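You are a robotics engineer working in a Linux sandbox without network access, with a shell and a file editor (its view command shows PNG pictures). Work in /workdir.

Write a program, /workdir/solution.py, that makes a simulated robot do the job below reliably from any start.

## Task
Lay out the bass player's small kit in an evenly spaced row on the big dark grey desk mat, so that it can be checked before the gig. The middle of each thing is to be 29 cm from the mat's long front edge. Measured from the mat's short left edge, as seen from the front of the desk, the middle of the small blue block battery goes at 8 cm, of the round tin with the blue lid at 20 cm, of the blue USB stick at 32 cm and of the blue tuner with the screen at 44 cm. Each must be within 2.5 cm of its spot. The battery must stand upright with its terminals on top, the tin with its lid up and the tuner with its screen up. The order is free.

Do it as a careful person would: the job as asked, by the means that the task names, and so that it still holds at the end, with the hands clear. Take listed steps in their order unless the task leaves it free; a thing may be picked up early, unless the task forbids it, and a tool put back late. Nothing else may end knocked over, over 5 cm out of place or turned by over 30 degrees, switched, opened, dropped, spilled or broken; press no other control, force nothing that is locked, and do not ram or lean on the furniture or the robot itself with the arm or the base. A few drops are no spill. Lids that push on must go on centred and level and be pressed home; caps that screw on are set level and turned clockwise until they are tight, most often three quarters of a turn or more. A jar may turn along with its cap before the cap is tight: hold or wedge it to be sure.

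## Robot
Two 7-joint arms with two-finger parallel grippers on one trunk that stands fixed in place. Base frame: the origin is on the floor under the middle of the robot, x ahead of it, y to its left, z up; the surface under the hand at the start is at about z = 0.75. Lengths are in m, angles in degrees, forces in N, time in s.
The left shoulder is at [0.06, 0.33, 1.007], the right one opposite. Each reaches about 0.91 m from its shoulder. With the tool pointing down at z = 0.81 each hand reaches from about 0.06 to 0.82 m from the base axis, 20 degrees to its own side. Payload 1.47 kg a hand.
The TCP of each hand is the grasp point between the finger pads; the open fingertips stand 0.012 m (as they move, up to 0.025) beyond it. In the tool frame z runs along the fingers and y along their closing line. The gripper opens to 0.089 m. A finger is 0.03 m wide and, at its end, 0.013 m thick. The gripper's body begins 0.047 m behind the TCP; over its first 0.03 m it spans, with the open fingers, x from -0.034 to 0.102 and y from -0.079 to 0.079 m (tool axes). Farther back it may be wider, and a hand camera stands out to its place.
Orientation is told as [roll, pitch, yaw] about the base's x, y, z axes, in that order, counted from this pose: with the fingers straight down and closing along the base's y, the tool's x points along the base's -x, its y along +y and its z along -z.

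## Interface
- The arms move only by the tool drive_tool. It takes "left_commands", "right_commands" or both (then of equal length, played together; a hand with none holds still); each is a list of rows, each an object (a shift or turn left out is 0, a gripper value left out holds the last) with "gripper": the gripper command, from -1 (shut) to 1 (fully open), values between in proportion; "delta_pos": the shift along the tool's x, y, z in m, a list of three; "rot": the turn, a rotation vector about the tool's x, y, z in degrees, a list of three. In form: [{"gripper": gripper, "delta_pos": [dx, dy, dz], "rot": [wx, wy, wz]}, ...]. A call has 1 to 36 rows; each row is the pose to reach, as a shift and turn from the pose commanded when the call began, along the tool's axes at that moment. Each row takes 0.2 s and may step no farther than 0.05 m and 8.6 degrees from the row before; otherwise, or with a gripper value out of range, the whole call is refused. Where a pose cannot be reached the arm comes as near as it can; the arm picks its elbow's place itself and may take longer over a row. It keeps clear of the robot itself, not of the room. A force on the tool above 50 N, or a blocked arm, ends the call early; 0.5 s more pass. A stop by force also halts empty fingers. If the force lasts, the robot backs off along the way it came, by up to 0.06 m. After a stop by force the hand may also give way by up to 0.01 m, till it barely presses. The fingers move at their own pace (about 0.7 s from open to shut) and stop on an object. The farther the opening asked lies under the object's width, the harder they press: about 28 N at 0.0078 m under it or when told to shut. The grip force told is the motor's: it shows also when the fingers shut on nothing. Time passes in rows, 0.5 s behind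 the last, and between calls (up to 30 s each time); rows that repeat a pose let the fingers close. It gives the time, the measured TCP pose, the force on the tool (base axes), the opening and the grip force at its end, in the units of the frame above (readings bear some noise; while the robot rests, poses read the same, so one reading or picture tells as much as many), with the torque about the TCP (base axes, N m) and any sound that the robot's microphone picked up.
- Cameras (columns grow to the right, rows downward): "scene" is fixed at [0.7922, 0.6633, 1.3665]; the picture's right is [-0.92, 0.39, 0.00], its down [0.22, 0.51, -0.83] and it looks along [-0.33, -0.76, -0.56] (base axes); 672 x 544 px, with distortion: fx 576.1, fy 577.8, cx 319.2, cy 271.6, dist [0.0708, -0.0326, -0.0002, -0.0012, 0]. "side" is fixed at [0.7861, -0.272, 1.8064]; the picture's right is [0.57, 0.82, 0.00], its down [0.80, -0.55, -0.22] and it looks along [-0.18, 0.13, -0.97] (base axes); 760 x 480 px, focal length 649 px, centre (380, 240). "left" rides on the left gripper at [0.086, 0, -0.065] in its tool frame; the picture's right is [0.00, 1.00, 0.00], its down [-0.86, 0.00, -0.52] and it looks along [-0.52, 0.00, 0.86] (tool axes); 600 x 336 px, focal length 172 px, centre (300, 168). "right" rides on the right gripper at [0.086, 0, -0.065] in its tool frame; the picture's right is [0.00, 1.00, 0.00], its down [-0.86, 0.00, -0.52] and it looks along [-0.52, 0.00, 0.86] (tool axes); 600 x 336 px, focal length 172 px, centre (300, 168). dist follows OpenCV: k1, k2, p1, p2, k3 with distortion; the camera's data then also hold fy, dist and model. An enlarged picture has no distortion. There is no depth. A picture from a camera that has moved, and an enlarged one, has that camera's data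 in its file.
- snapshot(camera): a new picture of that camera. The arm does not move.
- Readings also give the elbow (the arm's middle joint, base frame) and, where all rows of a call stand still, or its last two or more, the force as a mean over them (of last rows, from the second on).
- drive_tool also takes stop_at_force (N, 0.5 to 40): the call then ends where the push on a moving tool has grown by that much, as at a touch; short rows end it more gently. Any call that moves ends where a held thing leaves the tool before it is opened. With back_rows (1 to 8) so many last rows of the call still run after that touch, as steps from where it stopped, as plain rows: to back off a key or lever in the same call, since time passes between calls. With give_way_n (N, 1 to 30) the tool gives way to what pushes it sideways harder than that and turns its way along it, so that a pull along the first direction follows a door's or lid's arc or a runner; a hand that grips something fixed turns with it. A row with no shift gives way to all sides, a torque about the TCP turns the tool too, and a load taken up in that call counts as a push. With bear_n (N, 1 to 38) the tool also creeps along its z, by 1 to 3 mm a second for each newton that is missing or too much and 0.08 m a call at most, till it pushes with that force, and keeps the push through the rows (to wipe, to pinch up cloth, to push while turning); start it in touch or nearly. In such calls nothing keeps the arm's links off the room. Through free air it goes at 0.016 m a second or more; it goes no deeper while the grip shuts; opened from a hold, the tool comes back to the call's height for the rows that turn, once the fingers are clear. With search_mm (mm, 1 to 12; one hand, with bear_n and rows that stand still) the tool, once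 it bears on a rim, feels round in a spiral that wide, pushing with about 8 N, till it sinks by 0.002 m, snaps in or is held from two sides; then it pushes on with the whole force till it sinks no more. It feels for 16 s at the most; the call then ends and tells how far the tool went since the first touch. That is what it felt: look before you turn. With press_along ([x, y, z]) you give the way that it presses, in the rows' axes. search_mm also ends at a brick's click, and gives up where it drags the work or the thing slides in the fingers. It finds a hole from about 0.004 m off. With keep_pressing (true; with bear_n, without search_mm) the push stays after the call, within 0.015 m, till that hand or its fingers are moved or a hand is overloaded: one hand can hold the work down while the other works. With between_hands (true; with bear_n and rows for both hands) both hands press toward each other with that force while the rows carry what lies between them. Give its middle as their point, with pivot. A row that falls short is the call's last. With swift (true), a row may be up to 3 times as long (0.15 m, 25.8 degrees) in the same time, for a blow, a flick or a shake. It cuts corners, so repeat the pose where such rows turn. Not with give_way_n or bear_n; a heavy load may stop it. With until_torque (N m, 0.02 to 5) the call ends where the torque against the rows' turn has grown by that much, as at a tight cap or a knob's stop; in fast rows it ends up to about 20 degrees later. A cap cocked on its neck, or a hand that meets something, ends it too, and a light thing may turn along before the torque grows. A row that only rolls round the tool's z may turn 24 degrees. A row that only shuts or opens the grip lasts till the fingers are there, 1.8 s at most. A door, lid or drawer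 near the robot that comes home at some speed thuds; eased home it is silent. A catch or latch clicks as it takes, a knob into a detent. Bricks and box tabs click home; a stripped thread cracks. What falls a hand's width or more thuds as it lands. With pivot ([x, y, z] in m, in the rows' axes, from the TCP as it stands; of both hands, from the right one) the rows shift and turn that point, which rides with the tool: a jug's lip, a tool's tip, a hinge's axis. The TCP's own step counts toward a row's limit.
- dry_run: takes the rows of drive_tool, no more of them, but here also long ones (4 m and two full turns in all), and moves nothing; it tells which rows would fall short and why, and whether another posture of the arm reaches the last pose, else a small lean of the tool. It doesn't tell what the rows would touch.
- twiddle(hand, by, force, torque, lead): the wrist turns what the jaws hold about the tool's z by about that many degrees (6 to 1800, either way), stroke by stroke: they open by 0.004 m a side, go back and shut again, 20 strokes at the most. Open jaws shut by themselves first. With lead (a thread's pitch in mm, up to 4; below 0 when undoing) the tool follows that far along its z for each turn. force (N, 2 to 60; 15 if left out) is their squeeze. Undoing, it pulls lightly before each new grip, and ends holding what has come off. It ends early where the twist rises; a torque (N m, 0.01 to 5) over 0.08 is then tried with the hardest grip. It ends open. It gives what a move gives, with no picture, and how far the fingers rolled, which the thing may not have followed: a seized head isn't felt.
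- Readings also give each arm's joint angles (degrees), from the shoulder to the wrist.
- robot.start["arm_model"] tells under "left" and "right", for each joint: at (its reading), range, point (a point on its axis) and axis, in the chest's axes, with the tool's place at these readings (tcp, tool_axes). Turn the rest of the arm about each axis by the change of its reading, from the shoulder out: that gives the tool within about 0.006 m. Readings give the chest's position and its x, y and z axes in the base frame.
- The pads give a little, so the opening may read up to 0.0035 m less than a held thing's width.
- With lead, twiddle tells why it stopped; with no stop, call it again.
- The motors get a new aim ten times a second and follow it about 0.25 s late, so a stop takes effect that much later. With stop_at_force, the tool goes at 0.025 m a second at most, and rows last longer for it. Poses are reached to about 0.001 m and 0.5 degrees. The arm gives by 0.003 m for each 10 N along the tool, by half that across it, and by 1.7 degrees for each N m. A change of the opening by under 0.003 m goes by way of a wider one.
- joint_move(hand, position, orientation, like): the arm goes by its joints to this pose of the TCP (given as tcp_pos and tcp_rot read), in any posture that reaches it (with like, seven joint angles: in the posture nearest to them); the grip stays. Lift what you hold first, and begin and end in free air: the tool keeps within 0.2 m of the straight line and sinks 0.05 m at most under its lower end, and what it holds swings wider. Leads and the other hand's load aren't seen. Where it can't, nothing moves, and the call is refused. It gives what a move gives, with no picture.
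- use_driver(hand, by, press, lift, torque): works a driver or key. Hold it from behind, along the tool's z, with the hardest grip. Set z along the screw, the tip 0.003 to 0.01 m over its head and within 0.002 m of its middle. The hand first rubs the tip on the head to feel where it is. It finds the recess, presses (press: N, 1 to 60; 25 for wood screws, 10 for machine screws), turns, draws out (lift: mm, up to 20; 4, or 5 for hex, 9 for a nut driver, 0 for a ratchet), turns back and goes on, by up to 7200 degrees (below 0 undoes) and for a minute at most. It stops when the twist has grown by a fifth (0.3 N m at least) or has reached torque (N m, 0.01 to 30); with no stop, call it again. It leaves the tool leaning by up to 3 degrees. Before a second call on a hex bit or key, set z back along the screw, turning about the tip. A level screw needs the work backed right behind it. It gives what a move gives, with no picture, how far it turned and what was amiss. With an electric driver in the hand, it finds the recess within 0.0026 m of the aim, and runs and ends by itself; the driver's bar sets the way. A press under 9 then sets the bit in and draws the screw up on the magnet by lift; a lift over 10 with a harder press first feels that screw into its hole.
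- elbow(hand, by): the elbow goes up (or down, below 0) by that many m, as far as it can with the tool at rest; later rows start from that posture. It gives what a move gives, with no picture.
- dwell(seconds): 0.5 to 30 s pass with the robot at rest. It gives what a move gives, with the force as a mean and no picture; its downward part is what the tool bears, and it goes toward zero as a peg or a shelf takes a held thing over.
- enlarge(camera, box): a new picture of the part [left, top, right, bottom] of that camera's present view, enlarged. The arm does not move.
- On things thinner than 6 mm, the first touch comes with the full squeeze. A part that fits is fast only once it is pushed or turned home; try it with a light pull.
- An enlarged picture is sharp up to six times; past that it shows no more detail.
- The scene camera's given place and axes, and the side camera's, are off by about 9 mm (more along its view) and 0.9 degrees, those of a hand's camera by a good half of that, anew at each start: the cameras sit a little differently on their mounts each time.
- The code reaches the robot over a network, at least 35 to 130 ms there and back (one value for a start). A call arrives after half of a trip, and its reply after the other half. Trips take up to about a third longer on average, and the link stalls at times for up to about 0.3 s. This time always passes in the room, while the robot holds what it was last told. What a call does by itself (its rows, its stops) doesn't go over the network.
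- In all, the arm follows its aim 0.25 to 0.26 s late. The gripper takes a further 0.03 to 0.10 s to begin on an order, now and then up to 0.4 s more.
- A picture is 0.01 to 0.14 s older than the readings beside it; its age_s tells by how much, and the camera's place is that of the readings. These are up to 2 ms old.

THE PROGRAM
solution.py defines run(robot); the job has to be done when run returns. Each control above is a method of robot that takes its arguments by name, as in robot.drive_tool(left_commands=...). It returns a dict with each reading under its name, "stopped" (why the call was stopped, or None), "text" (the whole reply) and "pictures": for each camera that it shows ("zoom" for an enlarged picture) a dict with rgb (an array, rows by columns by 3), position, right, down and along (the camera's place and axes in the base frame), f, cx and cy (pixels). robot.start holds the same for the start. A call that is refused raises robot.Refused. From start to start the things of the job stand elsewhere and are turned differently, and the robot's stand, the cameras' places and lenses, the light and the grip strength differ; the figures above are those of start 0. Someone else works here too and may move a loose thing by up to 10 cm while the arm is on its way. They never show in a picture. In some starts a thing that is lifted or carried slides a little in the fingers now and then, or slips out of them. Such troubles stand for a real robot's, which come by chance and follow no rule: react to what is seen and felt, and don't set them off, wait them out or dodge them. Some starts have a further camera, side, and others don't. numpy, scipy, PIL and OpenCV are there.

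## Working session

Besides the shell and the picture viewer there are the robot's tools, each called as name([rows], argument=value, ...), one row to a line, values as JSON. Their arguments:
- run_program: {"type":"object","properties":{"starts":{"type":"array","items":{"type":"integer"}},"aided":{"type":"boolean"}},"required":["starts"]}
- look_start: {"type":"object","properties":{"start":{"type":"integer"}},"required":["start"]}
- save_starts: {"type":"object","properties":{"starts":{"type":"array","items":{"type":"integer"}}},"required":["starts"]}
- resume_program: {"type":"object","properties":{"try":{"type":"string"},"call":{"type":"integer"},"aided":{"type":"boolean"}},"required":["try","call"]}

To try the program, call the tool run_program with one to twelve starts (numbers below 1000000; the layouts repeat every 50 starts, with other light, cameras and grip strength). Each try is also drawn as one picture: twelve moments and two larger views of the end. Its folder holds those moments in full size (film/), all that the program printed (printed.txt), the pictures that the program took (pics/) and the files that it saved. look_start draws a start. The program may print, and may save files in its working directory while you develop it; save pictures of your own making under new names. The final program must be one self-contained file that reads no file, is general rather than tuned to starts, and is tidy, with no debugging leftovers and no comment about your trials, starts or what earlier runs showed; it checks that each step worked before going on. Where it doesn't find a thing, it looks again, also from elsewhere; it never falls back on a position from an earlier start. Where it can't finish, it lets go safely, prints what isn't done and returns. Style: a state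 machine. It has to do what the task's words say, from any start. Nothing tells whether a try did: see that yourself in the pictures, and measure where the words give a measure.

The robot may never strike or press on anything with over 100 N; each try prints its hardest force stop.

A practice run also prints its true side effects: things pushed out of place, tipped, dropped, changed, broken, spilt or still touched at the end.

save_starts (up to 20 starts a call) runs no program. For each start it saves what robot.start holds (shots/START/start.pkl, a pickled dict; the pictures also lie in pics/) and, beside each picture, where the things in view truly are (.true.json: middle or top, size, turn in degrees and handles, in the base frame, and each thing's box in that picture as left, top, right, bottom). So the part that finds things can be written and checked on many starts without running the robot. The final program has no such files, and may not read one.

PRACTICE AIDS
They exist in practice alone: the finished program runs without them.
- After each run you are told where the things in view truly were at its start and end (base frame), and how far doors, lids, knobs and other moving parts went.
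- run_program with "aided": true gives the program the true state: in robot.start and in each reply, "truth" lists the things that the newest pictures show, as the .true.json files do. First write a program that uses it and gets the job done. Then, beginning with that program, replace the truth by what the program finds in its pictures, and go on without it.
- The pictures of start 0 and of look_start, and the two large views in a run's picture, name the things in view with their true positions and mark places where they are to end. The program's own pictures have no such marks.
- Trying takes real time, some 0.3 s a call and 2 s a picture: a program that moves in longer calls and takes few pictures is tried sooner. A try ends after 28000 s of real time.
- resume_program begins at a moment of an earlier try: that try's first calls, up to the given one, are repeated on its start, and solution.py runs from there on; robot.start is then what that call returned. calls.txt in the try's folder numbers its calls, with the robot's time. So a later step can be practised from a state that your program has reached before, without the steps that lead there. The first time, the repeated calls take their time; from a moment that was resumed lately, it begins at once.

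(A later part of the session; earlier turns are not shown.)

run_program(starts=[40,41,42,43,44,45,46,47,48,49], aided=false)

```text
start 40: the program ran to its end; ended at 292 s after 154 calls; force stops 0; side effects: none; picture: runs/029_start40/film.png
truly, at the start (base frame, m): block battery middle [0.687, 0.257, 0.774], turned -12.0 degrees; desk mat top [0.66, -0.25, 0.755], turned -90.0 degrees; pick tin middle [0.65, 0.32, 0.76], turned -90.0 degrees; usb stick middle [0.68, 0.1, 0.754], turned -90.0 degrees; chromatic tuner middle [0.536, 0.33, 0.758], turned -90.0 degrees; a tuning key middle [0.469, 0.151, 0.773], turned to -0.0 degrees (shut 0.0, open 540.0); d tuning key middle [0.556, 0.162, 0.773], turned to 0.0 degrees (shut 0.0, open 540.0); e tuning key middle [0.458, 0.099, 0.773], turned to -0.0 degrees (shut 0.0, open 540.0); tuner power button middle [0.522, 0.296, 0.77], slid to -0.0 (shut 0.0, open 0.002); g tuning key middle [0.569, 0.107, 0.773], turned to 0.0 degrees (shut 0.0, open 540.0); pick tin lid middle [0.65, 0.32, 0.769], turned -90.0 degrees; bass b piano key middle [0.791, 0.205, 0.777], slid to -0.0 (shut 0.0, open 0.006); treble c piano key middle [0.792, 0.19, 0.777], slid to -0.0 (shut 0.0, open 0.006); bass a piano key middle [0.791, 0.225, 0.777], slid to -0.0 (shut 0.0, open 0.006); treble d piano key middle [0.792, 0.17, 0.777], slid to -0.0 (shut 0.0, open 0.006); bass g piano key middle [0.791, 0.245, 0.777], slid to -0.0 (shut 0.0, open 0.006)
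truly, at the end (base frame, m): block battery middle [0.671, -0.05, 0.779], turned -1.0 degrees; desk mat top [0.66, -0.25, 0.755], turned -90.0 degrees; pick tin middle [0.669, -0.169, 0.765], turned -91.0 degrees; usb stick middle [0.668, -0.289, 0.759], turned 179.0 degrees; chromatic tuner middle [0.667, -0.409, 0.763], turned 179.0 degrees; bass guitar middle [0.508, -0.349, 0.783], turned -91.0 degrees; neck pickup knob middle [0.608, -0.722, 0.805], turned to 300.0 degrees (shut 0.0, open 300.0); guitar pick middle [0.417, -0.746, 0.798], turned -160.0 degrees; guitar pick middle [0.615, -0.762, 0.798], turned 90.0 degrees; bridge pickup knob middle [0.628, -0.798, 0.805], turned to 300.0 degrees (shut 0.0, open 300.0); tone knob middle [0.603, -0.825, 0.805], turned to 300.0 degrees (shut 0.0, open 300.0); a string middle [0.501, -0.391, 0.81], slid to -0.0 (shut 0.0, open 0.002); d string middle [0.515, -0.39, 0.81], slid to 0.0 (shut 0.0, open 0.002); e string middle [0.486, -0.392, 0.81], slid to -0.0 (shut 0.0, open 0.002); g string middle [0.529, -0.389, 0.81], slid to 0.0 (shut 0.0, open 0.002); primary mouse button middle [0.717, -0.711, 0.777], slid to -0.0 (shut 0.0, open 0.001)
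truly, parts that move: a tuning key turns from 0 (shut) to 540 (open) degrees: -0 at the start, -0 to -0 on the way, -0 at the end; d tuning key turns from 0 (shut) to 540 (open) degrees: 0 at the start, 0 to 0 on the way, 0 at the end; e tuning key turns from 0 (shut) to 540 (open) degrees: -0 at the start, -0 to -0 on the way, -0 at the end; tuner power button slides from 0 (shut) to 2 (open) mm: -0 at the start, -0 to -0 on the way, -0 at the end; g tuning key turns from 0 (shut) to 540 (open) degrees: 0 at the start, 0 to 0 on the way, 0 at the end; bass b piano key slides from 0 (shut) to 6 (open) mm: -0 at the start, -0 to -0 on the way, -0 at the end; treble c piano key slides from 0 (shut) to 6 (open) mm: -0 at the start, -0 to -0 on the way, -0 at the end; bass a piano key slides from 0 (shut) to 6 (open) mm: -0 at the start, -0 to -0 on the way, -0 at the end
The tuner is 43.7 cm from the mat's left edge and 28.7 cm from its front edge.
The USB stick is 31.7 cm from the mat's left edge and 28.5 cm from its front edge.
The tin is 19.7 cm from the mat's left edge and 28.4 cm from its front edge.
The battery is 7.8 cm from the mat's left edge and 28.4 cm from its front edge.

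start 41: the program ran to its end; ended at 229 s after 113 calls; force stops 0; side effects: none; picture: runs/029_start41/film.png
truly, at the start (base frame, m): block battery middle [0.618, 0.189, 0.774], turned -114.0 degrees; desk mat top [0.61, -0.3, 0.755], turned -90.0 degrees; pick tin middle [0.6, 0.27, 0.76], turned -90.0 degrees; usb stick middle [0.63, 0.05, 0.754], turned -90.0 degrees; chromatic tuner middle [0.439, 0.285, 0.758], turned -90.0 degrees; pick middle [0.601, 0.635, 0.751], turned 112.0 degrees; pick middle [0.635, 0.658, 0.751], turned 9.0 degrees; e tuning key middle [0.408, 0.049, 0.773], turned to -0.0 degrees (shut 0.0, open 540.0); slop bowl middle [0.62, 0.805, 0.779], turned -90.0 degrees; a string middle [0.451, -0.441, 0.81], slid to -0.0 (shut 0.0, open 0.002); e string middle [0.436, -0.442, 0.81], slid to -0.0 (shut 0.0, open 0.002); d string middle [0.465, -0.44, 0.81], slid to 0.0 (shut 0.0, open 0.002); g string middle [0.479, -0.439, 0.81], slid to 0.0 (shut 0.0, open 0.002); g tuning key middle [0.519, 0.057, 0.773], turned to 0.0 degrees (shut 0.0, open 540.0); a tuning key middle [0.419, 0.101, 0.773], turned to -0.0 degrees (shut 0.0, open 540.0); control key middle [0.719, -0.185, 0.782], slid to -0.0 (shut 0.0, open 0.004)
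truly, at the end (base frame, m): block battery middle [0.622, -0.099, 0.779], turned 179.0 degrees; desk mat top [0.61, -0.3, 0.755], turned -90.0 degrees; pick tin middle [0.619, -0.218, 0.765], turned -91.0 degrees; usb stick middle [0.619, -0.338, 0.759], turned 179.0 degrees; chromatic tuner middle [0.619, -0.458, 0.763], turned 179.0 degrees; bass guitar middle [0.458, -0.399, 0.783], turned -91.0 degrees; neck pickup knob middle [0.558, -0.772, 0.805], turned to 300.0 degrees (shut 0.0, open 300.0); g string middle [0.479, -0.439, 0.81], slid to 0.0 (shut 0.0, open 0.002); d string middle [0.465, -0.44, 0.81], slid to 0.0 (shut 0.0, open 0.002); a string middle [0.451, -0.441, 0.81], slid to -0.0 (shut 0.0, open 0.002); pick middle [0.601, 0.635, 0.751], turned 112.0 degrees; e string middle [0.436, -0.442, 0.81], slid to -0.0 (shut 0.0, open 0.002); guitar pick middle [0.565, -0.812, 0.798], turned 90.0 degrees; pick middle [0.635, 0.658, 0.751], turned 9.0 degrees; tuner power button middle [0.585, -0.443, 0.775], slid to -0.0 (shut 0.0, open 0.002); keypad full stop key middle [0.719, -0.573, 0.782], slid to -0.0 (shut 0.0, open 0.004)
truly, parts that move: e tuning key turns from 0 (shut) to 540 (open) degrees: -0 at the start, -0 to -0 on the way, -0 at the end; a string slides from 0 (shut) to 2 (open) mm: -0 at the start, -0 to -0 on the way, -0 at the end; e string slides from 0 (shut) to 2 (open) mm: -0 at the start, -0 to -0 on the way, -0 at the end; d string slides from 0 (shut) to 2 (open) mm: 0 at the start, 0 to 0 on the way, 0 at the end; g string slides from 0 (shut) to 2 (open) mm: 0 at the start, 0 to 0 on the way, 0 at the end; g tuning key turns from 0 (shut) to 540 (open) degrees: 0 at the start, 0 to 0 on the way, 0 at the end; a tuning key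 turns from 0 (shut) to 540 (open) degrees: -0 at the start, -0 to -0 on the way, -0 at the end; control key slides from 0 (shut) to 4 (open) mm: -0 at the start, -0 to -0 on the way, -0 at the end
The tuner is 43.7 cm from the mat's left edge and 28.8 cm from its front edge.
The USB stick is 31.7 cm from the mat's left edge and 28.6 cm from its front edge.
The tin is 19.7 cm from the mat's left edge and 28.3 cm from its front edge.
The battery is 7.8 cm from the mat's left edge and 28.3 cm from its front edge.

start 42: the program ran to its end; ended at 288 s after 155 calls; force stops 0; side effects: none; picture: runs/029_start42/film.png
truly, at the start (base frame, m): block battery middle [0.669, 0.302, 0.774], turned -109.0 degrees; desk mat top [0.66, -0.2, 0.755], turned -90.0 degrees; pick tin middle [0.65, 0.37, 0.76], turned -90.0 degrees; usb stick middle [0.68, 0.15, 0.754], turned -90.0 degrees; chromatic tuner middle [0.481, 0.386, 0.758], turned -90.0 degrees; e string middle [0.486, -0.342, 0.81], slid to -0.0 (shut 0.0, open 0.002); a string middle [0.501, -0.341, 0.81], slid to -0.0 (shut 0.0, open 0.002); e tuning key middle [0.458, 0.149, 0.773], turned to -0.0 degrees (shut 0.0, open 540.0); d string middle [0.515, -0.34, 0.81], slid to 0.0 (shut 0.0, open 0.002); g string middle [0.529, -0.339, 0.81], slid to 0.0 (shut 0.0, open 0.002); a tuning key middle [0.469, 0.201, 0.773], turned to -0.0 degrees (shut 0.0, open 540.0); g tuning key middle [0.569, 0.157, 0.773], turned to 0.0 degrees (shut 0.0, open 540.0)
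truly, at the end (base frame, m): block battery middle [0.672, 0.001, 0.779], turned 179.0 degrees; desk mat top [0.66, -0.2, 0.755], turned -90.0 degrees; pick tin middle [0.672, -0.119, 0.765], turned -62.0 degrees; usb stick middle [0.67, -0.238, 0.759], turned 179.0 degrees; chromatic tuner middle [0.67, -0.358, 0.763], turned 179.0 degrees; neck pickup knob middle [0.608, -0.672, 0.805], turned to 300.0 degrees (shut 0.0, open 300.0); bass guitar middle [0.509, -0.299, 0.783], turned -91.0 degrees; guitar pick middle [0.417, -0.696, 0.798], turned -160.0 degrees; guitar pick middle [0.615, -0.712, 0.798], turned 90.0 degrees; bridge pickup knob middle [0.628, -0.748, 0.805], turned to 300.0 degrees (shut 0.0, open 300.0); tone knob middle [0.603, -0.775, 0.805], turned to 300.0 degrees (shut 0.0, open 300.0); primary mouse button middle [0.717, -0.661, 0.777], slid to -0.0 (shut 0.0, open 0.001); scroll wheel middle [0.73, -0.664, 0.777], turned to 0.0 degrees (shut 0.0, open 360.0); computer mouse middle [0.716, -0.692, 0.774], turned 64.0 degrees; secondary mouse button middle [0.74, -0.672, 0.777], slid to -0.0 (shut 0.0, open 0.001); a string middle [0.501, -0.341, 0.81], slid to -0.0 (shut 0.0, open 0.002)
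truly, parts that move: e string slides from 0 (shut) to 2 (open) mm: -0 at the start, -0 to -0 on the way, -0 at the end; a string slides from 0 (shut) to 2 (open) mm: -0 at the start, -0 to -0 on the way, -0 at the end; e tuning key turns from 0 (shut) to 540 (open) degrees: -0 at the start, -0 to -0 on the way, -0 at the end; d string slides from 0 (shut) to 2 (open) mm: 0 at the start, 0 to 0 on the way, 0 at the end; g string slides from 0 (shut) to 2 (open) mm: 0 at the start, 0 to 0 on the way, 0 at the end; a tuning key turns from 0 (shut) to 540 (open) degrees: -0 at the start, -0 to -0 on the way, -0 at the end; g tuning key turns from 0 (shut) to 540 (open) degrees: 0 at the start, 0 to 0 on the way, 0 at the end; tuner power button slides from 0 (shut) to 2 (open) mm: -0 at the start, -0 to -0 on the way, -0 at the end
The tuner is 43.7 cm from the mat's left edge and 28.8 cm from its front edge.
The USB stick is 31.7 cm from the mat's left edge and 28.5 cm from its front edge.
The tin is 19.7 cm from the mat's left edge and 28.6 cm from its front edge.
The battery is 7.7 cm from the mat's left edge and 28.3 cm from its front edge.

start 43: the program ran to its end; ended at 264 s after 142 calls; force stops 0; side effects: none; picture: runs/029_start43/film.png
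truly, at the start (base frame, m): block battery middle [0.629, 0.237, 0.774], turned -117.0 degrees; desk mat top [0.61, -0.25, 0.755], turned -90.0 degrees; pick tin middle [0.6, 0.32, 0.76], turned -90.0 degrees; usb stick middle [0.63, 0.1, 0.754], turned -90.0 degrees; chromatic tuner middle [0.454, 0.339, 0.758], turned -90.0 degrees; a tuning key middle [0.419, 0.151, 0.773], turned to -0.0 degrees (shut 0.0, open 540.0); e tuning key middle [0.408, 0.099, 0.773], turned to -0.0 degrees (shut 0.0, open 540.0); a string middle [0.451, -0.391, 0.81], slid to -0.0 (shut 0.0, open 0.002); d string middle [0.465, -0.39, 0.81], slid to 0.0 (shut 0.0, open 0.002); e string middle [0.436, -0.392, 0.81], slid to -0.0 (shut 0.0, open 0.002); g string middle [0.479, -0.389, 0.81], slid to 0.0 (shut 0.0, open 0.002); d tuning key middle [0.506, 0.162, 0.773], turned to 0.0 degrees (shut 0.0, open 540.0); g tuning key middle [0.519, 0.107, 0.773], turned to 0.0 degrees (shut 0.0, open 540.0); tuner power button middle [0.44, 0.305, 0.77], slid to -0.0 (shut 0.0, open 0.002); control key middle [0.719, -0.135, 0.782], slid to -0.0 (shut 0.0, open 0.004); system key middle [0.719, -0.159, 0.782], slid to -0.0 (shut 0.0, open 0.004)
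truly, at the end (base frame, m): block battery middle [0.622, -0.049, 0.779], turned 179.0 degrees; desk mat top [0.61, -0.25, 0.755], turned -90.0 degrees; pick tin middle [0.619, -0.168, 0.765], turned -106.0 degrees; usb stick middle [0.619, -0.288, 0.759], turned 179.0 degrees; chromatic tuner middle [0.616, -0.408, 0.763], turned 179.0 degrees; neck pickup knob middle [0.558, -0.722, 0.805], turned to 300.0 degrees (shut 0.0, open 300.0); bass guitar middle [0.458, -0.349, 0.783], turned -91.0 degrees; guitar pick middle [0.565, -0.762, 0.798], turned 90.0 degrees; bridge pickup knob middle [0.578, -0.798, 0.805], turned to 300.0 degrees (shut 0.0, open 300.0); pick middle [0.601, 0.685, 0.751], turned 112.0 degrees; tone knob middle [0.553, -0.825, 0.805], turned to 300.0 degrees (shut 0.0, open 300.0); guitar pick middle [0.367, -0.746, 0.798], turned -160.0 degrees; primary mouse button middle [0.667, -0.711, 0.777], slid to -0.0 (shut 0.0, open 0.001); pick middle [0.635, 0.708, 0.751], turned 9.0 degrees; g string middle [0.479, -0.389, 0.81], slid to 0.0 (shut 0.0, open 0.002); secondary mouse button middle [0.69, -0.722, 0.777], slid to -0.0 (shut 0.0, open 0.001)
truly, parts that move: a tuning key turns from 0 (shut) to 540 (open) degrees: -0 at the start, -0 to -0 on the way, -0 at the end; e tuning key turns from 0 (shut) to 540 (open) degrees: -0 at the start, -0 to -0 on the way, -0 at the end; a string slides from 0 (shut) to 2 (open) mm: -0 at the start, -0 to -0 on the way, -0 at the end; d string slides from 0 (shut) to 2 (open) mm: 0 at the start, 0 to 0 on the way, 0 at the end; e string slides from 0 (shut) to 2 (open) mm: -0 at the start, -0 to -0 on the way, -0 at the end; g string slides from 0 (shut) to 2 (open) mm: 0 at the start, 0 to 0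 on the way, 0 at the end; d tuning key turns from 0 (shut) to 540 (open) degrees: 0 at the start, 0 to 0 on the way, 0 at the end; g tuning key turns from 0 (shut) to 540 (open) degrees: 0 at the start, 0 to 0 on the way, 0 at the end
The tuner is 43.8 cm from the mat's left edge and 28.5 cm from its front edge.
The USB stick is 31.7 cm from the mat's left edge and 28.6 cm from its front edge.
The tin is 19.6 cm from the mat's left edge and 28.3 cm from its front edge.
The battery is 7.7 cm from the mat's left edge and 28.4 cm from its front edge.

start 44: the program ran to its end; ended at 224 s after 113 calls; force stops 0; side effects: none; picture: runs/029_start44/film.png
truly, at the start (base frame, m): block battery middle [0.63, 0.15, 0.774], turned -90.0 degrees; desk mat top [0.61, -0.3, 0.755], turned -90.0 degrees; pick tin middle [0.6, 0.27, 0.76], turned -90.0 degrees; usb stick middle [0.63, 0.05, 0.754], turned -90.0 degrees; chromatic tuner middle [0.494, 0.261, 0.758], turned -90.0 degrees; a tuning key middle [0.419, 0.101, 0.773], turned to -0.0 degrees (shut 0.0, open 540.0); e tuning key middle [0.408, 0.049, 0.773], turned to -0.0 degrees (shut 0.0, open 540.0); d tuning key middle [0.506, 0.112, 0.773], turned to 0.0 degrees (shut 0.0, open 540.0); e string middle [0.436, -0.442, 0.81], slid to -0.0 (shut 0.0, open 0.002); a string middle [0.451, -0.441, 0.81], slid to -0.0 (shut 0.0, open 0.002); d string middle [0.465, -0.44, 0.81], slid to 0.0 (shut 0.0, open 0.002); g tuning key middle [0.519, 0.057, 0.773], turned to 0.0 degrees (shut 0.0, open 540.0); g string middle [0.479, -0.439, 0.81], slid to 0.0 (shut 0.0, open 0.002); tuner power button middle [0.48, 0.227, 0.77], slid to -0.0 (shut 0.0, open 0.002); ribbed desk mat middle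 [0.572, -0.422, 0.752], turned -91.0 degrees; pick tin lid middle [0.6, 0.27, 0.769], turned -90.0 degrees
truly, at the end (base frame, m): block battery middle [0.616, -0.099, 0.779], turned 178.0 degrees; desk mat top [0.61, -0.3, 0.755], turned -90.0 degrees; pick tin middle [0.617, -0.219, 0.765], turned -107.0 degrees; usb stick middle [0.614, -0.339, 0.759], turned 179.0 degrees; chromatic tuner middle [0.614, -0.46, 0.763], turned 179.0 degrees; bass guitar middle [0.458, -0.399, 0.783], turned -91.0 degrees; neck pickup knob middle [0.558, -0.772, 0.805], turned to 300.0 degrees (shut 0.0, open 300.0); g string middle [0.479, -0.439, 0.81], slid to 0.0 (shut 0.0, open 0.002); d string middle [0.465, -0.44, 0.81], slid to 0.0 (shut 0.0, open 0.002); a string middle [0.451, -0.441, 0.81], slid to -0.0 (shut 0.0, open 0.002); pick middle [0.601, 0.635, 0.751], turned 112.0 degrees; e string middle [0.436, -0.442, 0.81], slid to -0.0 (shut 0.0, open 0.002); guitar pick middle [0.565, -0.812, 0.798], turned 90.0 degrees; pick middle [0.635, 0.658, 0.751], turned 9.0 degrees; tuner power button middle [0.58, -0.445, 0.775], slid to -0.0 (shut 0.0, open 0.002); keypad full stop key middle [0.719, -0.573, 0.782], slid to -0.0 (shut 0.0, open 0.004)
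truly, parts that move: a tuning key turns from 0 (shut) to 540 (open) degrees: -0 at the start, -0 to -0 on the way, -0 at the end; e tuning key turns from 0 (shut) to 540 (open) degrees: -0 at the start, -0 to -0 on the way, -0 at the end; d tuning key turns from 0 (shut) to 540 (open) degrees: 0 at the start, 0 to 0 on the way, 0 at the end; e string slides from 0 (shut) to 2 (open) mm: -0 at the start, -0 to -0 on the way, -0 at the end; a string slides from 0 (shut) to 2 (open) mm: -0 at the start, -0 to -0 on the way, -0 at the end; d string slides from 0 (shut) to 2 (open) mm: 0 at the start, 0 to 0 on the way, 0 at the end; g tuning key turns from 0 (shut) to 540 (open) degrees: 0 at the start, 0 to 0 on the way, 0 at the end; g string slides from 0 (shut) to 2 (open) mm: 0 at the start, 0 to 0 on the way, 0 at the end
The tuner is 43.7 cm from the mat's left edge and 28.6 cm from its front edge.
The USB stick is 31.7 cm from the mat's left edge and 28.4 cm from its front edge.
The tin is 19.7 cm from the mat's left edge and 28.4 cm from its front edge.
The battery is 7.6 cm from the mat's left edge and 28.0 cm from its front edge.

start 45: the program ran to its end; ended at 260 s after 137 calls; force stops 0; side effects: none; picture: runs/029_start45/film.png
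truly, at the start (base frame, m): block battery middle [0.673, 0.198, 0.774], turned 75.0 degrees; desk mat top [0.66, -0.3, 0.755], turned -90.0 degrees; pick tin middle [0.65, 0.27, 0.76], turned -90.0 degrees; usb stick middle [0.68, 0.05, 0.754], turned -90.0 degrees; chromatic tuner middle [0.546, 0.263, 0.758], turned -90.0 degrees; pick middle [0.651, 0.635, 0.751], turned 112.0 degrees; pick middle [0.685, 0.658, 0.751], turned 9.0 degrees; slop bowl middle [0.67, 0.805, 0.779], turned -90.0 degrees; e tuning key middle [0.458, 0.049, 0.773], turned to -0.0 degrees (shut 0.0, open 540.0); pick middle [0.746, 0.546, 0.75], turned 147.0 degrees; a tuning key middle [0.469, 0.101, 0.773], turned to -0.0 degrees (shut 0.0, open 540.0); saucer middle [0.795, 0.675, 0.758], turned -90.0 degrees; pick middle [0.759, 0.504, 0.75], turned -36.0 degrees; g tuning key middle [0.569, 0.057, 0.773], turned to 0.0 degrees (shut 0.0, open 540.0); e string middle [0.486, -0.442, 0.81], slid to -0.0 (shut 0.0, open 0.002); a string middle [0.501, -0.441, 0.81], slid to -0.0 (shut 0.0, open 0.002)
truly, at the end (base frame, m): block battery middle [0.671, -0.098, 0.779], turned -2.0 degrees; desk mat top [0.66, -0.3, 0.755], turned -90.0 degrees; pick tin middle [0.671, -0.219, 0.765], turned -76.0 degrees; usb stick middle [0.669, -0.338, 0.759], turned 179.0 degrees; chromatic tuner middle [0.667, -0.457, 0.763], turned 179.0 degrees; bass guitar middle [0.508, -0.399, 0.783], turned -91.0 degrees; neck pickup knob middle [0.608, -0.772, 0.805], turned to 300.0 degrees (shut 0.0, open 300.0); d string middle [0.515, -0.44, 0.81], slid to 0.0 (shut 0.0, open 0.002); a string middle [0.501, -0.441, 0.81], slid to -0.0 (shut 0.0, open 0.002); g string middle [0.529, -0.439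, 0.81], slid to 0.0 (shut 0.0, open 0.002); e string middle [0.486, -0.442, 0.81], slid to -0.0 (shut 0.0, open 0.002); guitar pick middle [0.417, -0.796, 0.798], turned -160.0 degrees; pick middle [0.651, 0.635, 0.751], turned 112.0 degrees; guitar pick middle [0.615, -0.812, 0.798], turned 90.0 degrees; tuner power button middle [0.633, -0.443, 0.775], slid to -0.0 (shut 0.0, open 0.002); bridge pickup knob middle [0.628, -0.848, 0.805], turned to 300.0 degrees (shut 0.0, open 300.0)
truly, parts that move: e tuning key turns from 0 (shut) to 540 (open) degrees: -0 at the start, -0 to -0 on the way, -0 at the end; a tuning key turns from 0 (shut) to 540 (open) degrees: -0 at the start, -0 to -0 on the way, -0 at the end; g tuning key turns from 0 (shut) to 540 (open) degrees: 0 at the start, 0 to 0 on the way, 0 at the end; e string slides from 0 (shut) to 2 (open) mm: -0 at the start, -0 to -0 on the way, -0 at the end; a string slides from 0 (shut) to 2 (open) mm: -0 at the start, -0 to -0 on the way, -0 at the end; d string slides from 0 (shut) to 2 (open) mm: 0 at the start, 0 to 0 on the way, 0 at the end; neck pickup knob turns from 0 (shut) to 300 (open) degrees: 300 at the start, 300 to 300 on the way, 300 at the end; g string slides from 0 (shut) to 2 (open) mm: 0 at the start, 0 to 0 on the way, 0 at the end
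SET_DOWN: the battery met something above its place
CARRY: stopped in row 12 (left hand): the held thing left the tool; the commanded pose is now the measured one
The tuner is 43.6 cm from the mat's left edge and 28.6 cm from its front edge.
The USB stick is 31.7 cm from the mat's left edge and 28.5 cm from its front edge.
The tin is 19.7 cm from the mat's left edge and 28.5 cm from its front edge.
The battery is 7.7 cm from the mat's left edge and 28.2 cm from its front edge.

start 46: the program ran to its end; ended at 310 s after 175 calls; force stops 0; side effects: none; picture: runs/029_start46/film.png
truly, at the start (base frame, m): block battery middle [0.73, 0.2, 0.774], turned -90.0 degrees; desk mat top [0.71, -0.25, 0.755], turned -90.0 degrees; pick tin middle [0.7, 0.32, 0.76], turned -90.0 degrees; usb stick middle [0.73, 0.1, 0.754], turned -90.0 degrees; chromatic tuner middle [0.596, 0.32, 0.758], turned -90.0 degrees; a tuning key middle [0.519, 0.151, 0.773], turned to -0.0 degrees (shut 0.0, open 540.0); e string middle [0.536, -0.392, 0.81], slid to -0.0 (shut 0.0, open 0.002); e tuning key middle [0.508, 0.099, 0.773], turned to -0.0 degrees (shut 0.0, open 540.0); a string middle [0.551, -0.391, 0.81], slid to -0.0 (shut 0.0, open 0.002); d string middle [0.565, -0.39, 0.81], slid to 0.0 (shut 0.0, open 0.002); g string middle [0.579, -0.389, 0.81], slid to 0.0 (shut 0.0, open 0.002); tuner power button middle [0.582, 0.286, 0.77], slid to -0.0 (shut 0.0, open 0.002); d tuning key middle [0.606, 0.162, 0.773], turned to 0.0 degrees (shut 0.0, open 540.0); g tuning key middle [0.619, 0.107, 0.773], turned to 0.0 degrees (shut 0.0, open 540.0); pick tin lid middle [0.7, 0.32, 0.769], turned -90.0 degrees; ribbed desk mat middle [0.672, -0.372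, 0.752], turned -91.0 degrees
truly, at the end (base frame, m): block battery middle [0.721, -0.05, 0.779], turned -121.0 degrees; desk mat top [0.71, -0.25, 0.755], turned -90.0 degrees; pick tin middle [0.719, -0.169, 0.765], turned -137.0 degrees; usb stick middle [0.72, -0.289, 0.759], turned 179.0 degrees; chromatic tuner middle [0.717, -0.409, 0.763], turned 179.0 degrees; bass guitar middle [0.558, -0.349, 0.783], turned -91.0 degrees; guitar pick middle [0.467, -0.746, 0.798], turned -160.0 degrees; neck pickup knob middle [0.658, -0.722, 0.805], turned to 300.0 degrees (shut 0.0, open 300.0); guitar pick middle [0.665, -0.762, 0.798], turned 90.0 degrees; e string middle [0.536, -0.392, 0.81], slid to -0.0 (shut 0.0, open 0.002); a string middle [0.551, -0.391, 0.81], slid to -0.0 (shut 0.0, open 0.002); d string middle [0.565, -0.39, 0.81], slid to 0.0 (shut 0.0, open 0.002); g string middle [0.579, -0.389, 0.81], slid to 0.0 (shut 0.0, open 0.002); bridge pickup knob middle [0.678, -0.798, 0.805], turned to 300.0 degrees (shut 0.0, open 300.0); tone knob middle [0.653, -0.825, 0.805], turned to 300.0 degrees (shut 0.0, open 300.0); primary mouse button middle [0.767, -0.711, 0.777], slid to -0.0 (shut 0.0, open 0.001)
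truly, parts that move: a tuning key turns from 0 (shut) to 540 (open) degrees: -0 at the start, -0 to -0 on the way, -0 at the end; e string slides from 0 (shut) to 2 (open) mm: -0 at the start, -0 to -0 on the way, -0 at the end; e tuning key turns from 0 (shut) to 540 (open) degrees: -0 at the start, -0 to -0 on the way, -0 at the end; a string slides from 0 (shut) to 2 (open) mm: -0 at the start, -0 to -0 on the way, -0 at the end; d string slides from 0 (shut) to 2 (open) mm: 0 at the start, 0 to 0 on the way, 0 at the end; g string slides from 0 (shut) to 2 (open) mm: 0 at the start, 0 to 0 on the way, 0 at the end; tuner power button slides from 0 (shut) to 2 (open) mm: -0 at the start, -0 to -0 on the way, -0 at the end; d tuning key turns from 0 (shut) to 540 (open) degrees: 0 at the start, 0 to 0 on the way, 0 at the end
The tuner is 43.7 cm from the mat's left edge and 28.6 cm from its front edge.
The USB stick is 31.7 cm from the mat's left edge and 28.6 cm from its front edge.
The tin is 19.7 cm from the mat's left edge and 28.4 cm from its front edge.
The battery is 7.7 cm from the mat's left edge and 28.2 cm from its front edge.

start 47: the program ran to its end; ended at 441 s after 257 calls; force stops 0; side effects: none; picture: runs/029_start47/film.png
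truly, at the start (base frame, m): block battery middle [0.648, 0.247, 0.774], turned -27.0 degrees; desk mat top [0.61, -0.25, 0.755], turned -90.0 degrees; pick tin middle [0.6, 0.32, 0.76], turned -90.0 degrees; usb stick middle [0.63, 0.1, 0.754], turned -90.0 degrees; chromatic tuner middle [0.479, 0.324, 0.758], turned -90.0 degrees; a tuning key middle [0.419, 0.151, 0.773], turned to -0.0 degrees (shut 0.0, open 540.0); d tuning key middle [0.506, 0.162, 0.773], turned to 0.0 degrees (shut 0.0, open 540.0); e tuning key middle [0.408, 0.099, 0.773], turned to -0.0 degrees (shut 0.0, open 540.0); tuner power button middle [0.465, 0.29, 0.77], slid to -0.0 (shut 0.0, open 0.002); g tuning key middle [0.519, 0.107, 0.773], turned to 0.0 degrees (shut 0.0, open 540.0); d string middle [0.465, -0.39, 0.81], slid to 0.0 (shut 0.0, open 0.002); a string middle [0.451, -0.391, 0.81], slid to -0.0 (shut 0.0, open 0.002); g string middle [0.479, -0.389, 0.81], slid to 0.0 (shut 0.0, open 0.002); e string middle [0.436, -0.392, 0.81], slid to -0.0 (shut 0.0, open 0.002); control key middle [0.719, -0.135, 0.782], slid to -0.0 (shut 0.0, open 0.004); system key middle [0.719, -0.159, 0.782], slid to -0.0 (shut 0.0, open 0.004)
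truly, at the end (base frame, m): block battery middle [0.621, -0.048, 0.779], turned 179.0 degrees; desk mat top [0.61, -0.25, 0.755], turned -90.0 degrees; pick tin middle [0.618, -0.168, 0.765], turned -76.0 degrees; usb stick middle [0.615, -0.288, 0.759], turned 179.0 degrees; chromatic tuner middle [0.616, -0.408, 0.763], turned 179.0 degrees; neck pickup knob middle [0.558, -0.722, 0.805], turned to 300.0 degrees (shut 0.0, open 300.0); bass guitar middle [0.458, -0.349, 0.783], turned -91.0 degrees; guitar pick middle [0.565, -0.762, 0.798], turned 90.0 degrees; bridge pickup knob middle [0.578, -0.798, 0.805], turned to 300.0 degrees (shut 0.0, open 300.0); pick middle [0.601, 0.685, 0.751], turned 112.0 degrees; tone knob middle [0.553, -0.825, 0.805], turned to 300.0 degrees (shut 0.0, open 300.0); guitar pick middle [0.367, -0.746, 0.798], turned -160.0 degrees; primary mouse button middle [0.667, -0.711, 0.777], slid to -0.0 (shut 0.0, open 0.001); scroll wheel middle [0.68, -0.714, 0.777], turned to 0.0 degrees (shut 0.0, open 360.0); pick middle [0.635, 0.708, 0.751], turned 9.0 degrees; g string middle [0.479, -0.389, 0.81], slid to 0.0 (shut 0.0, open 0.002)
truly, parts that move: a tuning key turns from 0 (shut) to 540 (open) degrees: -0 at the start, -0 to -0 on the way, -0 at the end; d tuning key turns from 0 (shut) to 540 (open) degrees: 0 at the start, 0 to 0 on the way, 0 at the end; e tuning key turns from 0 (shut) to 540 (open) degrees: -0 at the start, -0 to -0 on the way, -0 at the end; tuner power button slides from 0 (shut) to 2 (open) mm: -0 at the start, -0 to -0 on the way, -0 at the end; g tuning key turns from 0 (shut) to 540 (open) degrees: 0 at the start, 0 to 0 on the way, 0 at the end; d string slides from 0 (shut) to 2 (open) mm: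 0 at the start, 0 to 0 on the way, 0 at the end; a string slides from 0 (shut) to 2 (open) mm: -0 at the start, -0 to -0 on the way, -0 at the end; g string slides from 0 (shut) to 2 (open) mm: 0 at the start, 0 to 0 on the way, 0 at the end
CARRY: the tuner has slipped
CARRY: the tuner has slipped
CARRY: the tuner has slipped
CARRY: stopped in row 5 (left hand): the held thing left the tool; the commanded pose is now the measured one
The tuner is 43.5 cm from the mat's left edge and 28.6 cm from its front edge.
The USB stick is 31.6 cm from the mat's left edge and 28.2 cm from its front edge.
The tin is 19.7 cm from the mat's left edge and 28.3 cm from its front edge.
The battery is 7.7 cm from the mat's left edge and 28.3 cm from its front edge.

start 48: the program ran to its end; ended at 538 s after 301 calls; force stops 0; side effects: none; picture: runs/029_start48/film.png
truly, at the start (base frame, m): block battery middle [0.749, 0.19, 0.774], turned 154.0 degrees; desk mat top [0.71, -0.3, 0.755], turned -90.0 degrees; pick tin middle [0.7, 0.27, 0.76], turned -90.0 degrees; usb stick middle [0.73, 0.05, 0.754], turned -90.0 degrees; chromatic tuner middle [0.539, 0.275, 0.758], turned -90.0 degrees; tuner power button middle [0.525, 0.241, 0.77], slid to -0.0 (shut 0.0, open 0.002); a tuning key middle [0.519, 0.101, 0.773], turned to -0.0 degrees (shut 0.0, open 540.0); e tuning key middle [0.508, 0.049, 0.773], turned to -0.0 degrees (shut 0.0, open 540.0); d tuning key middle [0.606, 0.112, 0.773], turned to 0.0 degrees (shut 0.0, open 540.0); g tuning key middle [0.619, 0.057, 0.773], turned to 0.0 degrees (shut 0.0, open 540.0); e string middle [0.536, -0.442, 0.81], slid to -0.0 (shut 0.0, open 0.002); a string middle [0.551, -0.441, 0.81],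 slid to -0.0 (shut 0.0, open 0.002); d string middle [0.565, -0.44, 0.81], slid to 0.0 (shut 0.0, open 0.002); g string middle [0.579, -0.439, 0.81], slid to 0.0 (shut 0.0, open 0.002); pick tin lid middle [0.7, 0.27, 0.769], turned -90.0 degrees; ribbed desk mat middle [0.672, -0.422, 0.752], turned -91.0 degrees
truly, at the end (base frame, m): block battery middle [0.721, -0.099, 0.779], turned -1.0 degrees; desk mat top [0.71, -0.3, 0.755], turned -90.0 degrees; pick tin middle [0.721, -0.22, 0.765], turned -93.0 degrees; usb stick middle [0.719, -0.339, 0.759], turned -1.0 degrees; chromatic tuner middle [0.719, -0.459, 0.763], turned -166.0 degrees; bass guitar middle [0.558, -0.399, 0.783], turned -91.0 degrees; e string middle [0.536, -0.442, 0.81], slid to -0.0 (shut 0.0, open 0.002); a string middle [0.551, -0.441, 0.81], slid to -0.0 (shut 0.0, open 0.002); d string middle [0.565, -0.44, 0.81], slid to 0.0 (shut 0.0, open 0.002); g string middle [0.579, -0.439, 0.81], slid to 0.0 (shut 0.0, open 0.002); guitar pick middle [0.467, -0.796, 0.798], turned -160.0 degrees; neck pickup knob middle [0.658, -0.772, 0.805], turned to 300.0 degrees (shut 0.0, open 300.0); guitar pick middle [0.665, -0.812, 0.798], turned 90.0 degrees; tuner power button middle [0.682, -0.454, 0.775], slid to -0.0 (shut 0.0, open 0.002); bridge pickup knob middle [0.678, -0.848, 0.805], turned to 300.0 degrees (shut 0.0, open 300.0); tone knob middle [0.653, -0.875, 0.805], turned to 300.0 degrees (shut 0.0, open 300.0)
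truly, parts that move: tuner power button slides from 0 (shut) to 2 (open) mm: -0 at the start, -0 to -0 on the way, -0 at the end; a tuning key turns from 0 (shut) to 540 (open) degrees: -0 at the start, -0 to -0 on the way, -0 at the end; e tuning key turns from 0 (shut) to 540 (open) degrees: -0 at the start, -0 to -0 on the way, -0 at the end; d tuning key turns from 0 (shut) to 540 (open) degrees: 0 at the start, 0 to 0 on the way, 0 at the end; g tuning key turns from 0 (shut) to 540 (open) degrees: 0 at the start, 0 to 0 on the way, 0 at the end; e string slides from 0 (shut) to 2 (open) mm: -0 at the start, -0 to -0 on the way, -0 at the end; a string slides from 0 (shut) to 2 (open) mm: -0 at the start, -0 to -0 on the way, -0 at the end; d string slides from 0 (shut) to 2 (open) mm: 0 at the start, 0 to 0 on the way, 0 at the end
CARRY: stopped in row 15 (left hand): the held thing left the tool; the commanded pose is now the measured one
REACH: the left arm cannot make the move planned for the battery
REACH: the left arm cannot make the move planned for the battery
REACH: the right arm cannot make the move planned for the battery
The tuner is 43.7 cm from the mat's left edge and 28.7 cm from its front edge.
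The USB stick is 31.8 cm from the mat's left edge and 28.5 cm from its front edge.
The tin is 19.8 cm from the mat's left edge and 28.5 cm from its front edge.
The battery is 7.8 cm from the mat's left edge and 28.3 cm from its front edge.

start 49: the program ran to its end; ended at 290 s after 154 calls; force stops 0; side effects: none; picture: runs/029_start49/film.png
truly, at the start (base frame, m): block battery middle [0.68, 0.2, 0.774], turned -90.0 degrees; desk mat top [0.66, -0.25, 0.755], turned -90.0 degrees; pick tin middle [0.65, 0.32, 0.76], turned -90.0 degrees; usb stick middle [0.68, 0.1, 0.754], turned -90.0 degrees; chromatic tuner middle [0.532, 0.333, 0.758], turned -90.0 degrees; a tuning key middle [0.469, 0.151, 0.773], turned to -0.0 degrees (shut 0.0, open 540.0); e tuning key middle [0.458, 0.099, 0.773], turned to -0.0 degrees (shut 0.0, open 540.0); e string middle [0.486, -0.392, 0.81], slid to -0.0 (shut 0.0, open 0.002); a string middle [0.501, -0.391, 0.81], slid to -0.0 (shut 0.0, open 0.002); d tuning key middle [0.556, 0.162, 0.773], turned to 0.0 degrees (shut 0.0, open 540.0); d string middle [0.515, -0.39, 0.81], slid to 0.0 (shut 0.0, open 0.002); g string middle [0.529, -0.389, 0.81], slid to 0.0 (shut 0.0, open 0.002); tuner power button middle [0.518, 0.299, 0.77], slid to -0.0 (shut 0.0, open 0.002); g tuning key middle [0.569, 0.107, 0.773], turned to 0.0 degrees (shut 0.0, open 540.0); pick tin lid middle [0.65, 0.32, 0.769], turned -90.0 degrees; ribbed desk mat middle [0.622, -0.372, 0.752], turned -91.0 degrees
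truly, at the end (base frame, m): block battery middle [0.671, -0.049, 0.779], turned 179.0 degrees; desk mat top [0.66, -0.25, 0.755], turned -90.0 degrees; pick tin middle [0.669, -0.169, 0.765], turned -121.0 degrees; usb stick middle [0.669, -0.289, 0.759], turned 179.0 degrees; chromatic tuner middle [0.667, -0.409, 0.763], turned 179.0 degrees; bass guitar middle [0.508, -0.349, 0.783], turned -91.0 degrees; neck pickup knob middle [0.608, -0.722, 0.805], turned to 300.0 degrees (shut 0.0, open 300.0); guitar pick middle [0.417, -0.746, 0.798], turned -160.0 degrees; guitar pick middle [0.615, -0.762, 0.798], turned 90.0 degrees; bridge pickup knob middle [0.628, -0.798, 0.805], turned to 300.0 degrees (shut 0.0, open 300.0); tone knob middle [0.603, -0.825, 0.805], turned to 300.0 degrees (shut 0.0, open 300.0); pick middle [0.651, 0.685, 0.751], turned 112.0 degrees; a string middle [0.501, -0.391, 0.81], slid to -0.0 (shut 0.0, open 0.002); d string middle [0.515, -0.39, 0.81], slid to 0.0 (shut 0.0, open 0.002); e string middle [0.486, -0.392, 0.81], slid to -0.0 (shut 0.0, open 0.002); g string middle [0.529, -0.389, 0.81], slid to 0.0 (shut 0.0, open 0.002)
truly, parts that move: a tuning key turns from 0 (shut) to 540 (open) degrees: -0 at the start, -0 to -0 on the way, -0 at the end; e tuning key turns from 0 (shut) to 540 (open) degrees: -0 at the start, -0 to -0 on the way, -0 at the end; e string slides from 0 (shut) to 2 (open) mm: -0 at the start, -0 to -0 on the way, -0 at the end; a string slides from 0 (shut) to 2 (open) mm: -0 at the start, -0 to -0 on the way, -0 at the end; d tuning key turns from 0 (shut) to 540 (open) degrees: 0 at the start, 0 to 0 on the way, 0 at the end; d string slides from 0 (shut) to 2 (open) mm: 0 at the start, 0 to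 0 on the way, 0 at the end; g string slides from 0 (shut) to 2 (open) mm: 0 at the start, 0 to 0 on the way, 0 at the end; tuner power button slides from 0 (shut) to 2 (open) mm: -0 at the start, -0 to -0 on the way, -0 at the end
The tuner is 43.6 cm from the mat's left edge and 28.6 cm from its front edge.
The USB stick is 31.7 cm from the mat's left edge and 28.5 cm from its front edge.
The tin is 19.7 cm from the mat's left edge and 28.4 cm from its front edge.
The battery is 7.8 cm from the mat's left edge and 28.3 cm from its front edge.
```

View /workdir/runs/029_start48/film.png

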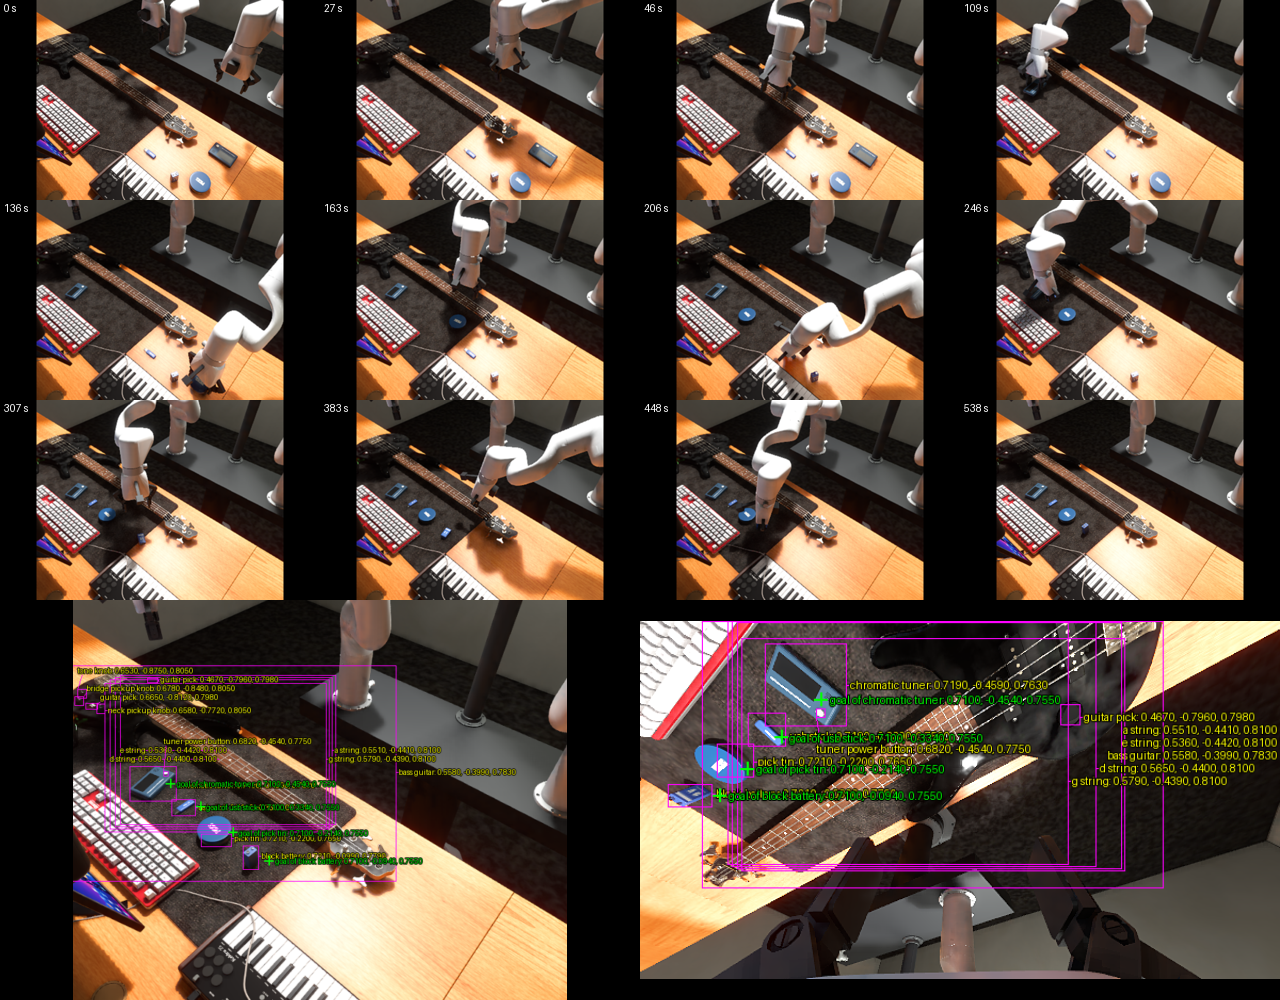

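```bash
cd /workdir && for s in 45 47 48; do echo == $s; ls runs/029_start$s/pics | tail -8; ls runs/029_start$s/film; done; sed -n 1,12p runs/029_start45/calls.txt | cut -c1-200
```

```text
== 45
160_zoom.json
160_zoom.png
161_zoom.json
161_zoom.png
162_zoom.json
162_zoom.png
163_zoom.json
163_zoom.png
00_0s.png
01_21s.png
02_32s.png
03_83s.png
04_96s.png
05_113s.png
06_126s.png
07_152s.png
08_170s.png
09_203s.png
10_228s.png
11_260s.png
== 47
288_zoom.json
288_zoom.png
289_zoom.json
289_zoom.png
290_zoom.json
290_zoom.png
291_zoom.json
291_zoom.png
00_0s.png
01_21s.png
02_45s.png
03_95s.png
04_115s.png
05_142s.png
06_183s.png
07_215s.png
08_254s.png
09_299s.png
10_373s.png
11_441s.png
== 48
336_zoom.json
336_zoom.png
337_zoom.json
337_zoom.png
338_zoom.json
338_zoom.png
339_zoom.json
339_zoom.png
00_0s.png
01_27s.png
02_46s.png
03_109s.png
04_136s.png
05_163s.png
06_206s.png
07_246s.png
08_307s.png
09_383s.png
10_448s.png
11_538s.png
1 3.5 s joint_move
2 7.1 s joint_move
3 9.5 s drive_tool
4 9.6 s snapshot
5 13.4 s drive_tool
6 13.5 s snapshot
7 15.4 s drive_tool
8 15.5 s snapshot
9 17.6 s drive_tool
10 17.8 s snapshot
11 21.4 s drive_tool
12 21.5 s snapshot
```

```bash
cd /workdir && cat > /tmp/mont.py <<'E'
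import sys,glob,cv2,numpy as np
def mont(dirs,out):
    rows=[]
    for d in dirs:
        fs=sorted(glob.glob(d+'/pics/*_zoom.png'))[-4:]
        ims=[]
        for f in fs:
            im=cv2.imread(f); h,w=im.shape[:2]
            c=im[:, w//2-h//2:w//2+h//2]
            c=np.uint8(255*(c/255)**0.75)
            ims.append(cv2.resize(c,(200,200),interpolation=cv2.INTER_AREA))
        r=np.hstack(ims); cv2.putText(r,d.split('start')[1],(4,18),0,0.6,(0,255,255),2); rows.append(r)
    n=len(rows)//2
    cv2.imwrite(out,np.hstack([np.vstack(rows[:n]),np.vstack(rows[n:])]))
mont([f'runs/029_start{s}' for s in range(40,50)],'v/final_new.png')
mont([f'runs/028_start{s}' for s in (201,203,207,210,213,216,219,222)],'v/final_old.png')
E
python /tmp/mont.py
```

```text
(no output)
```

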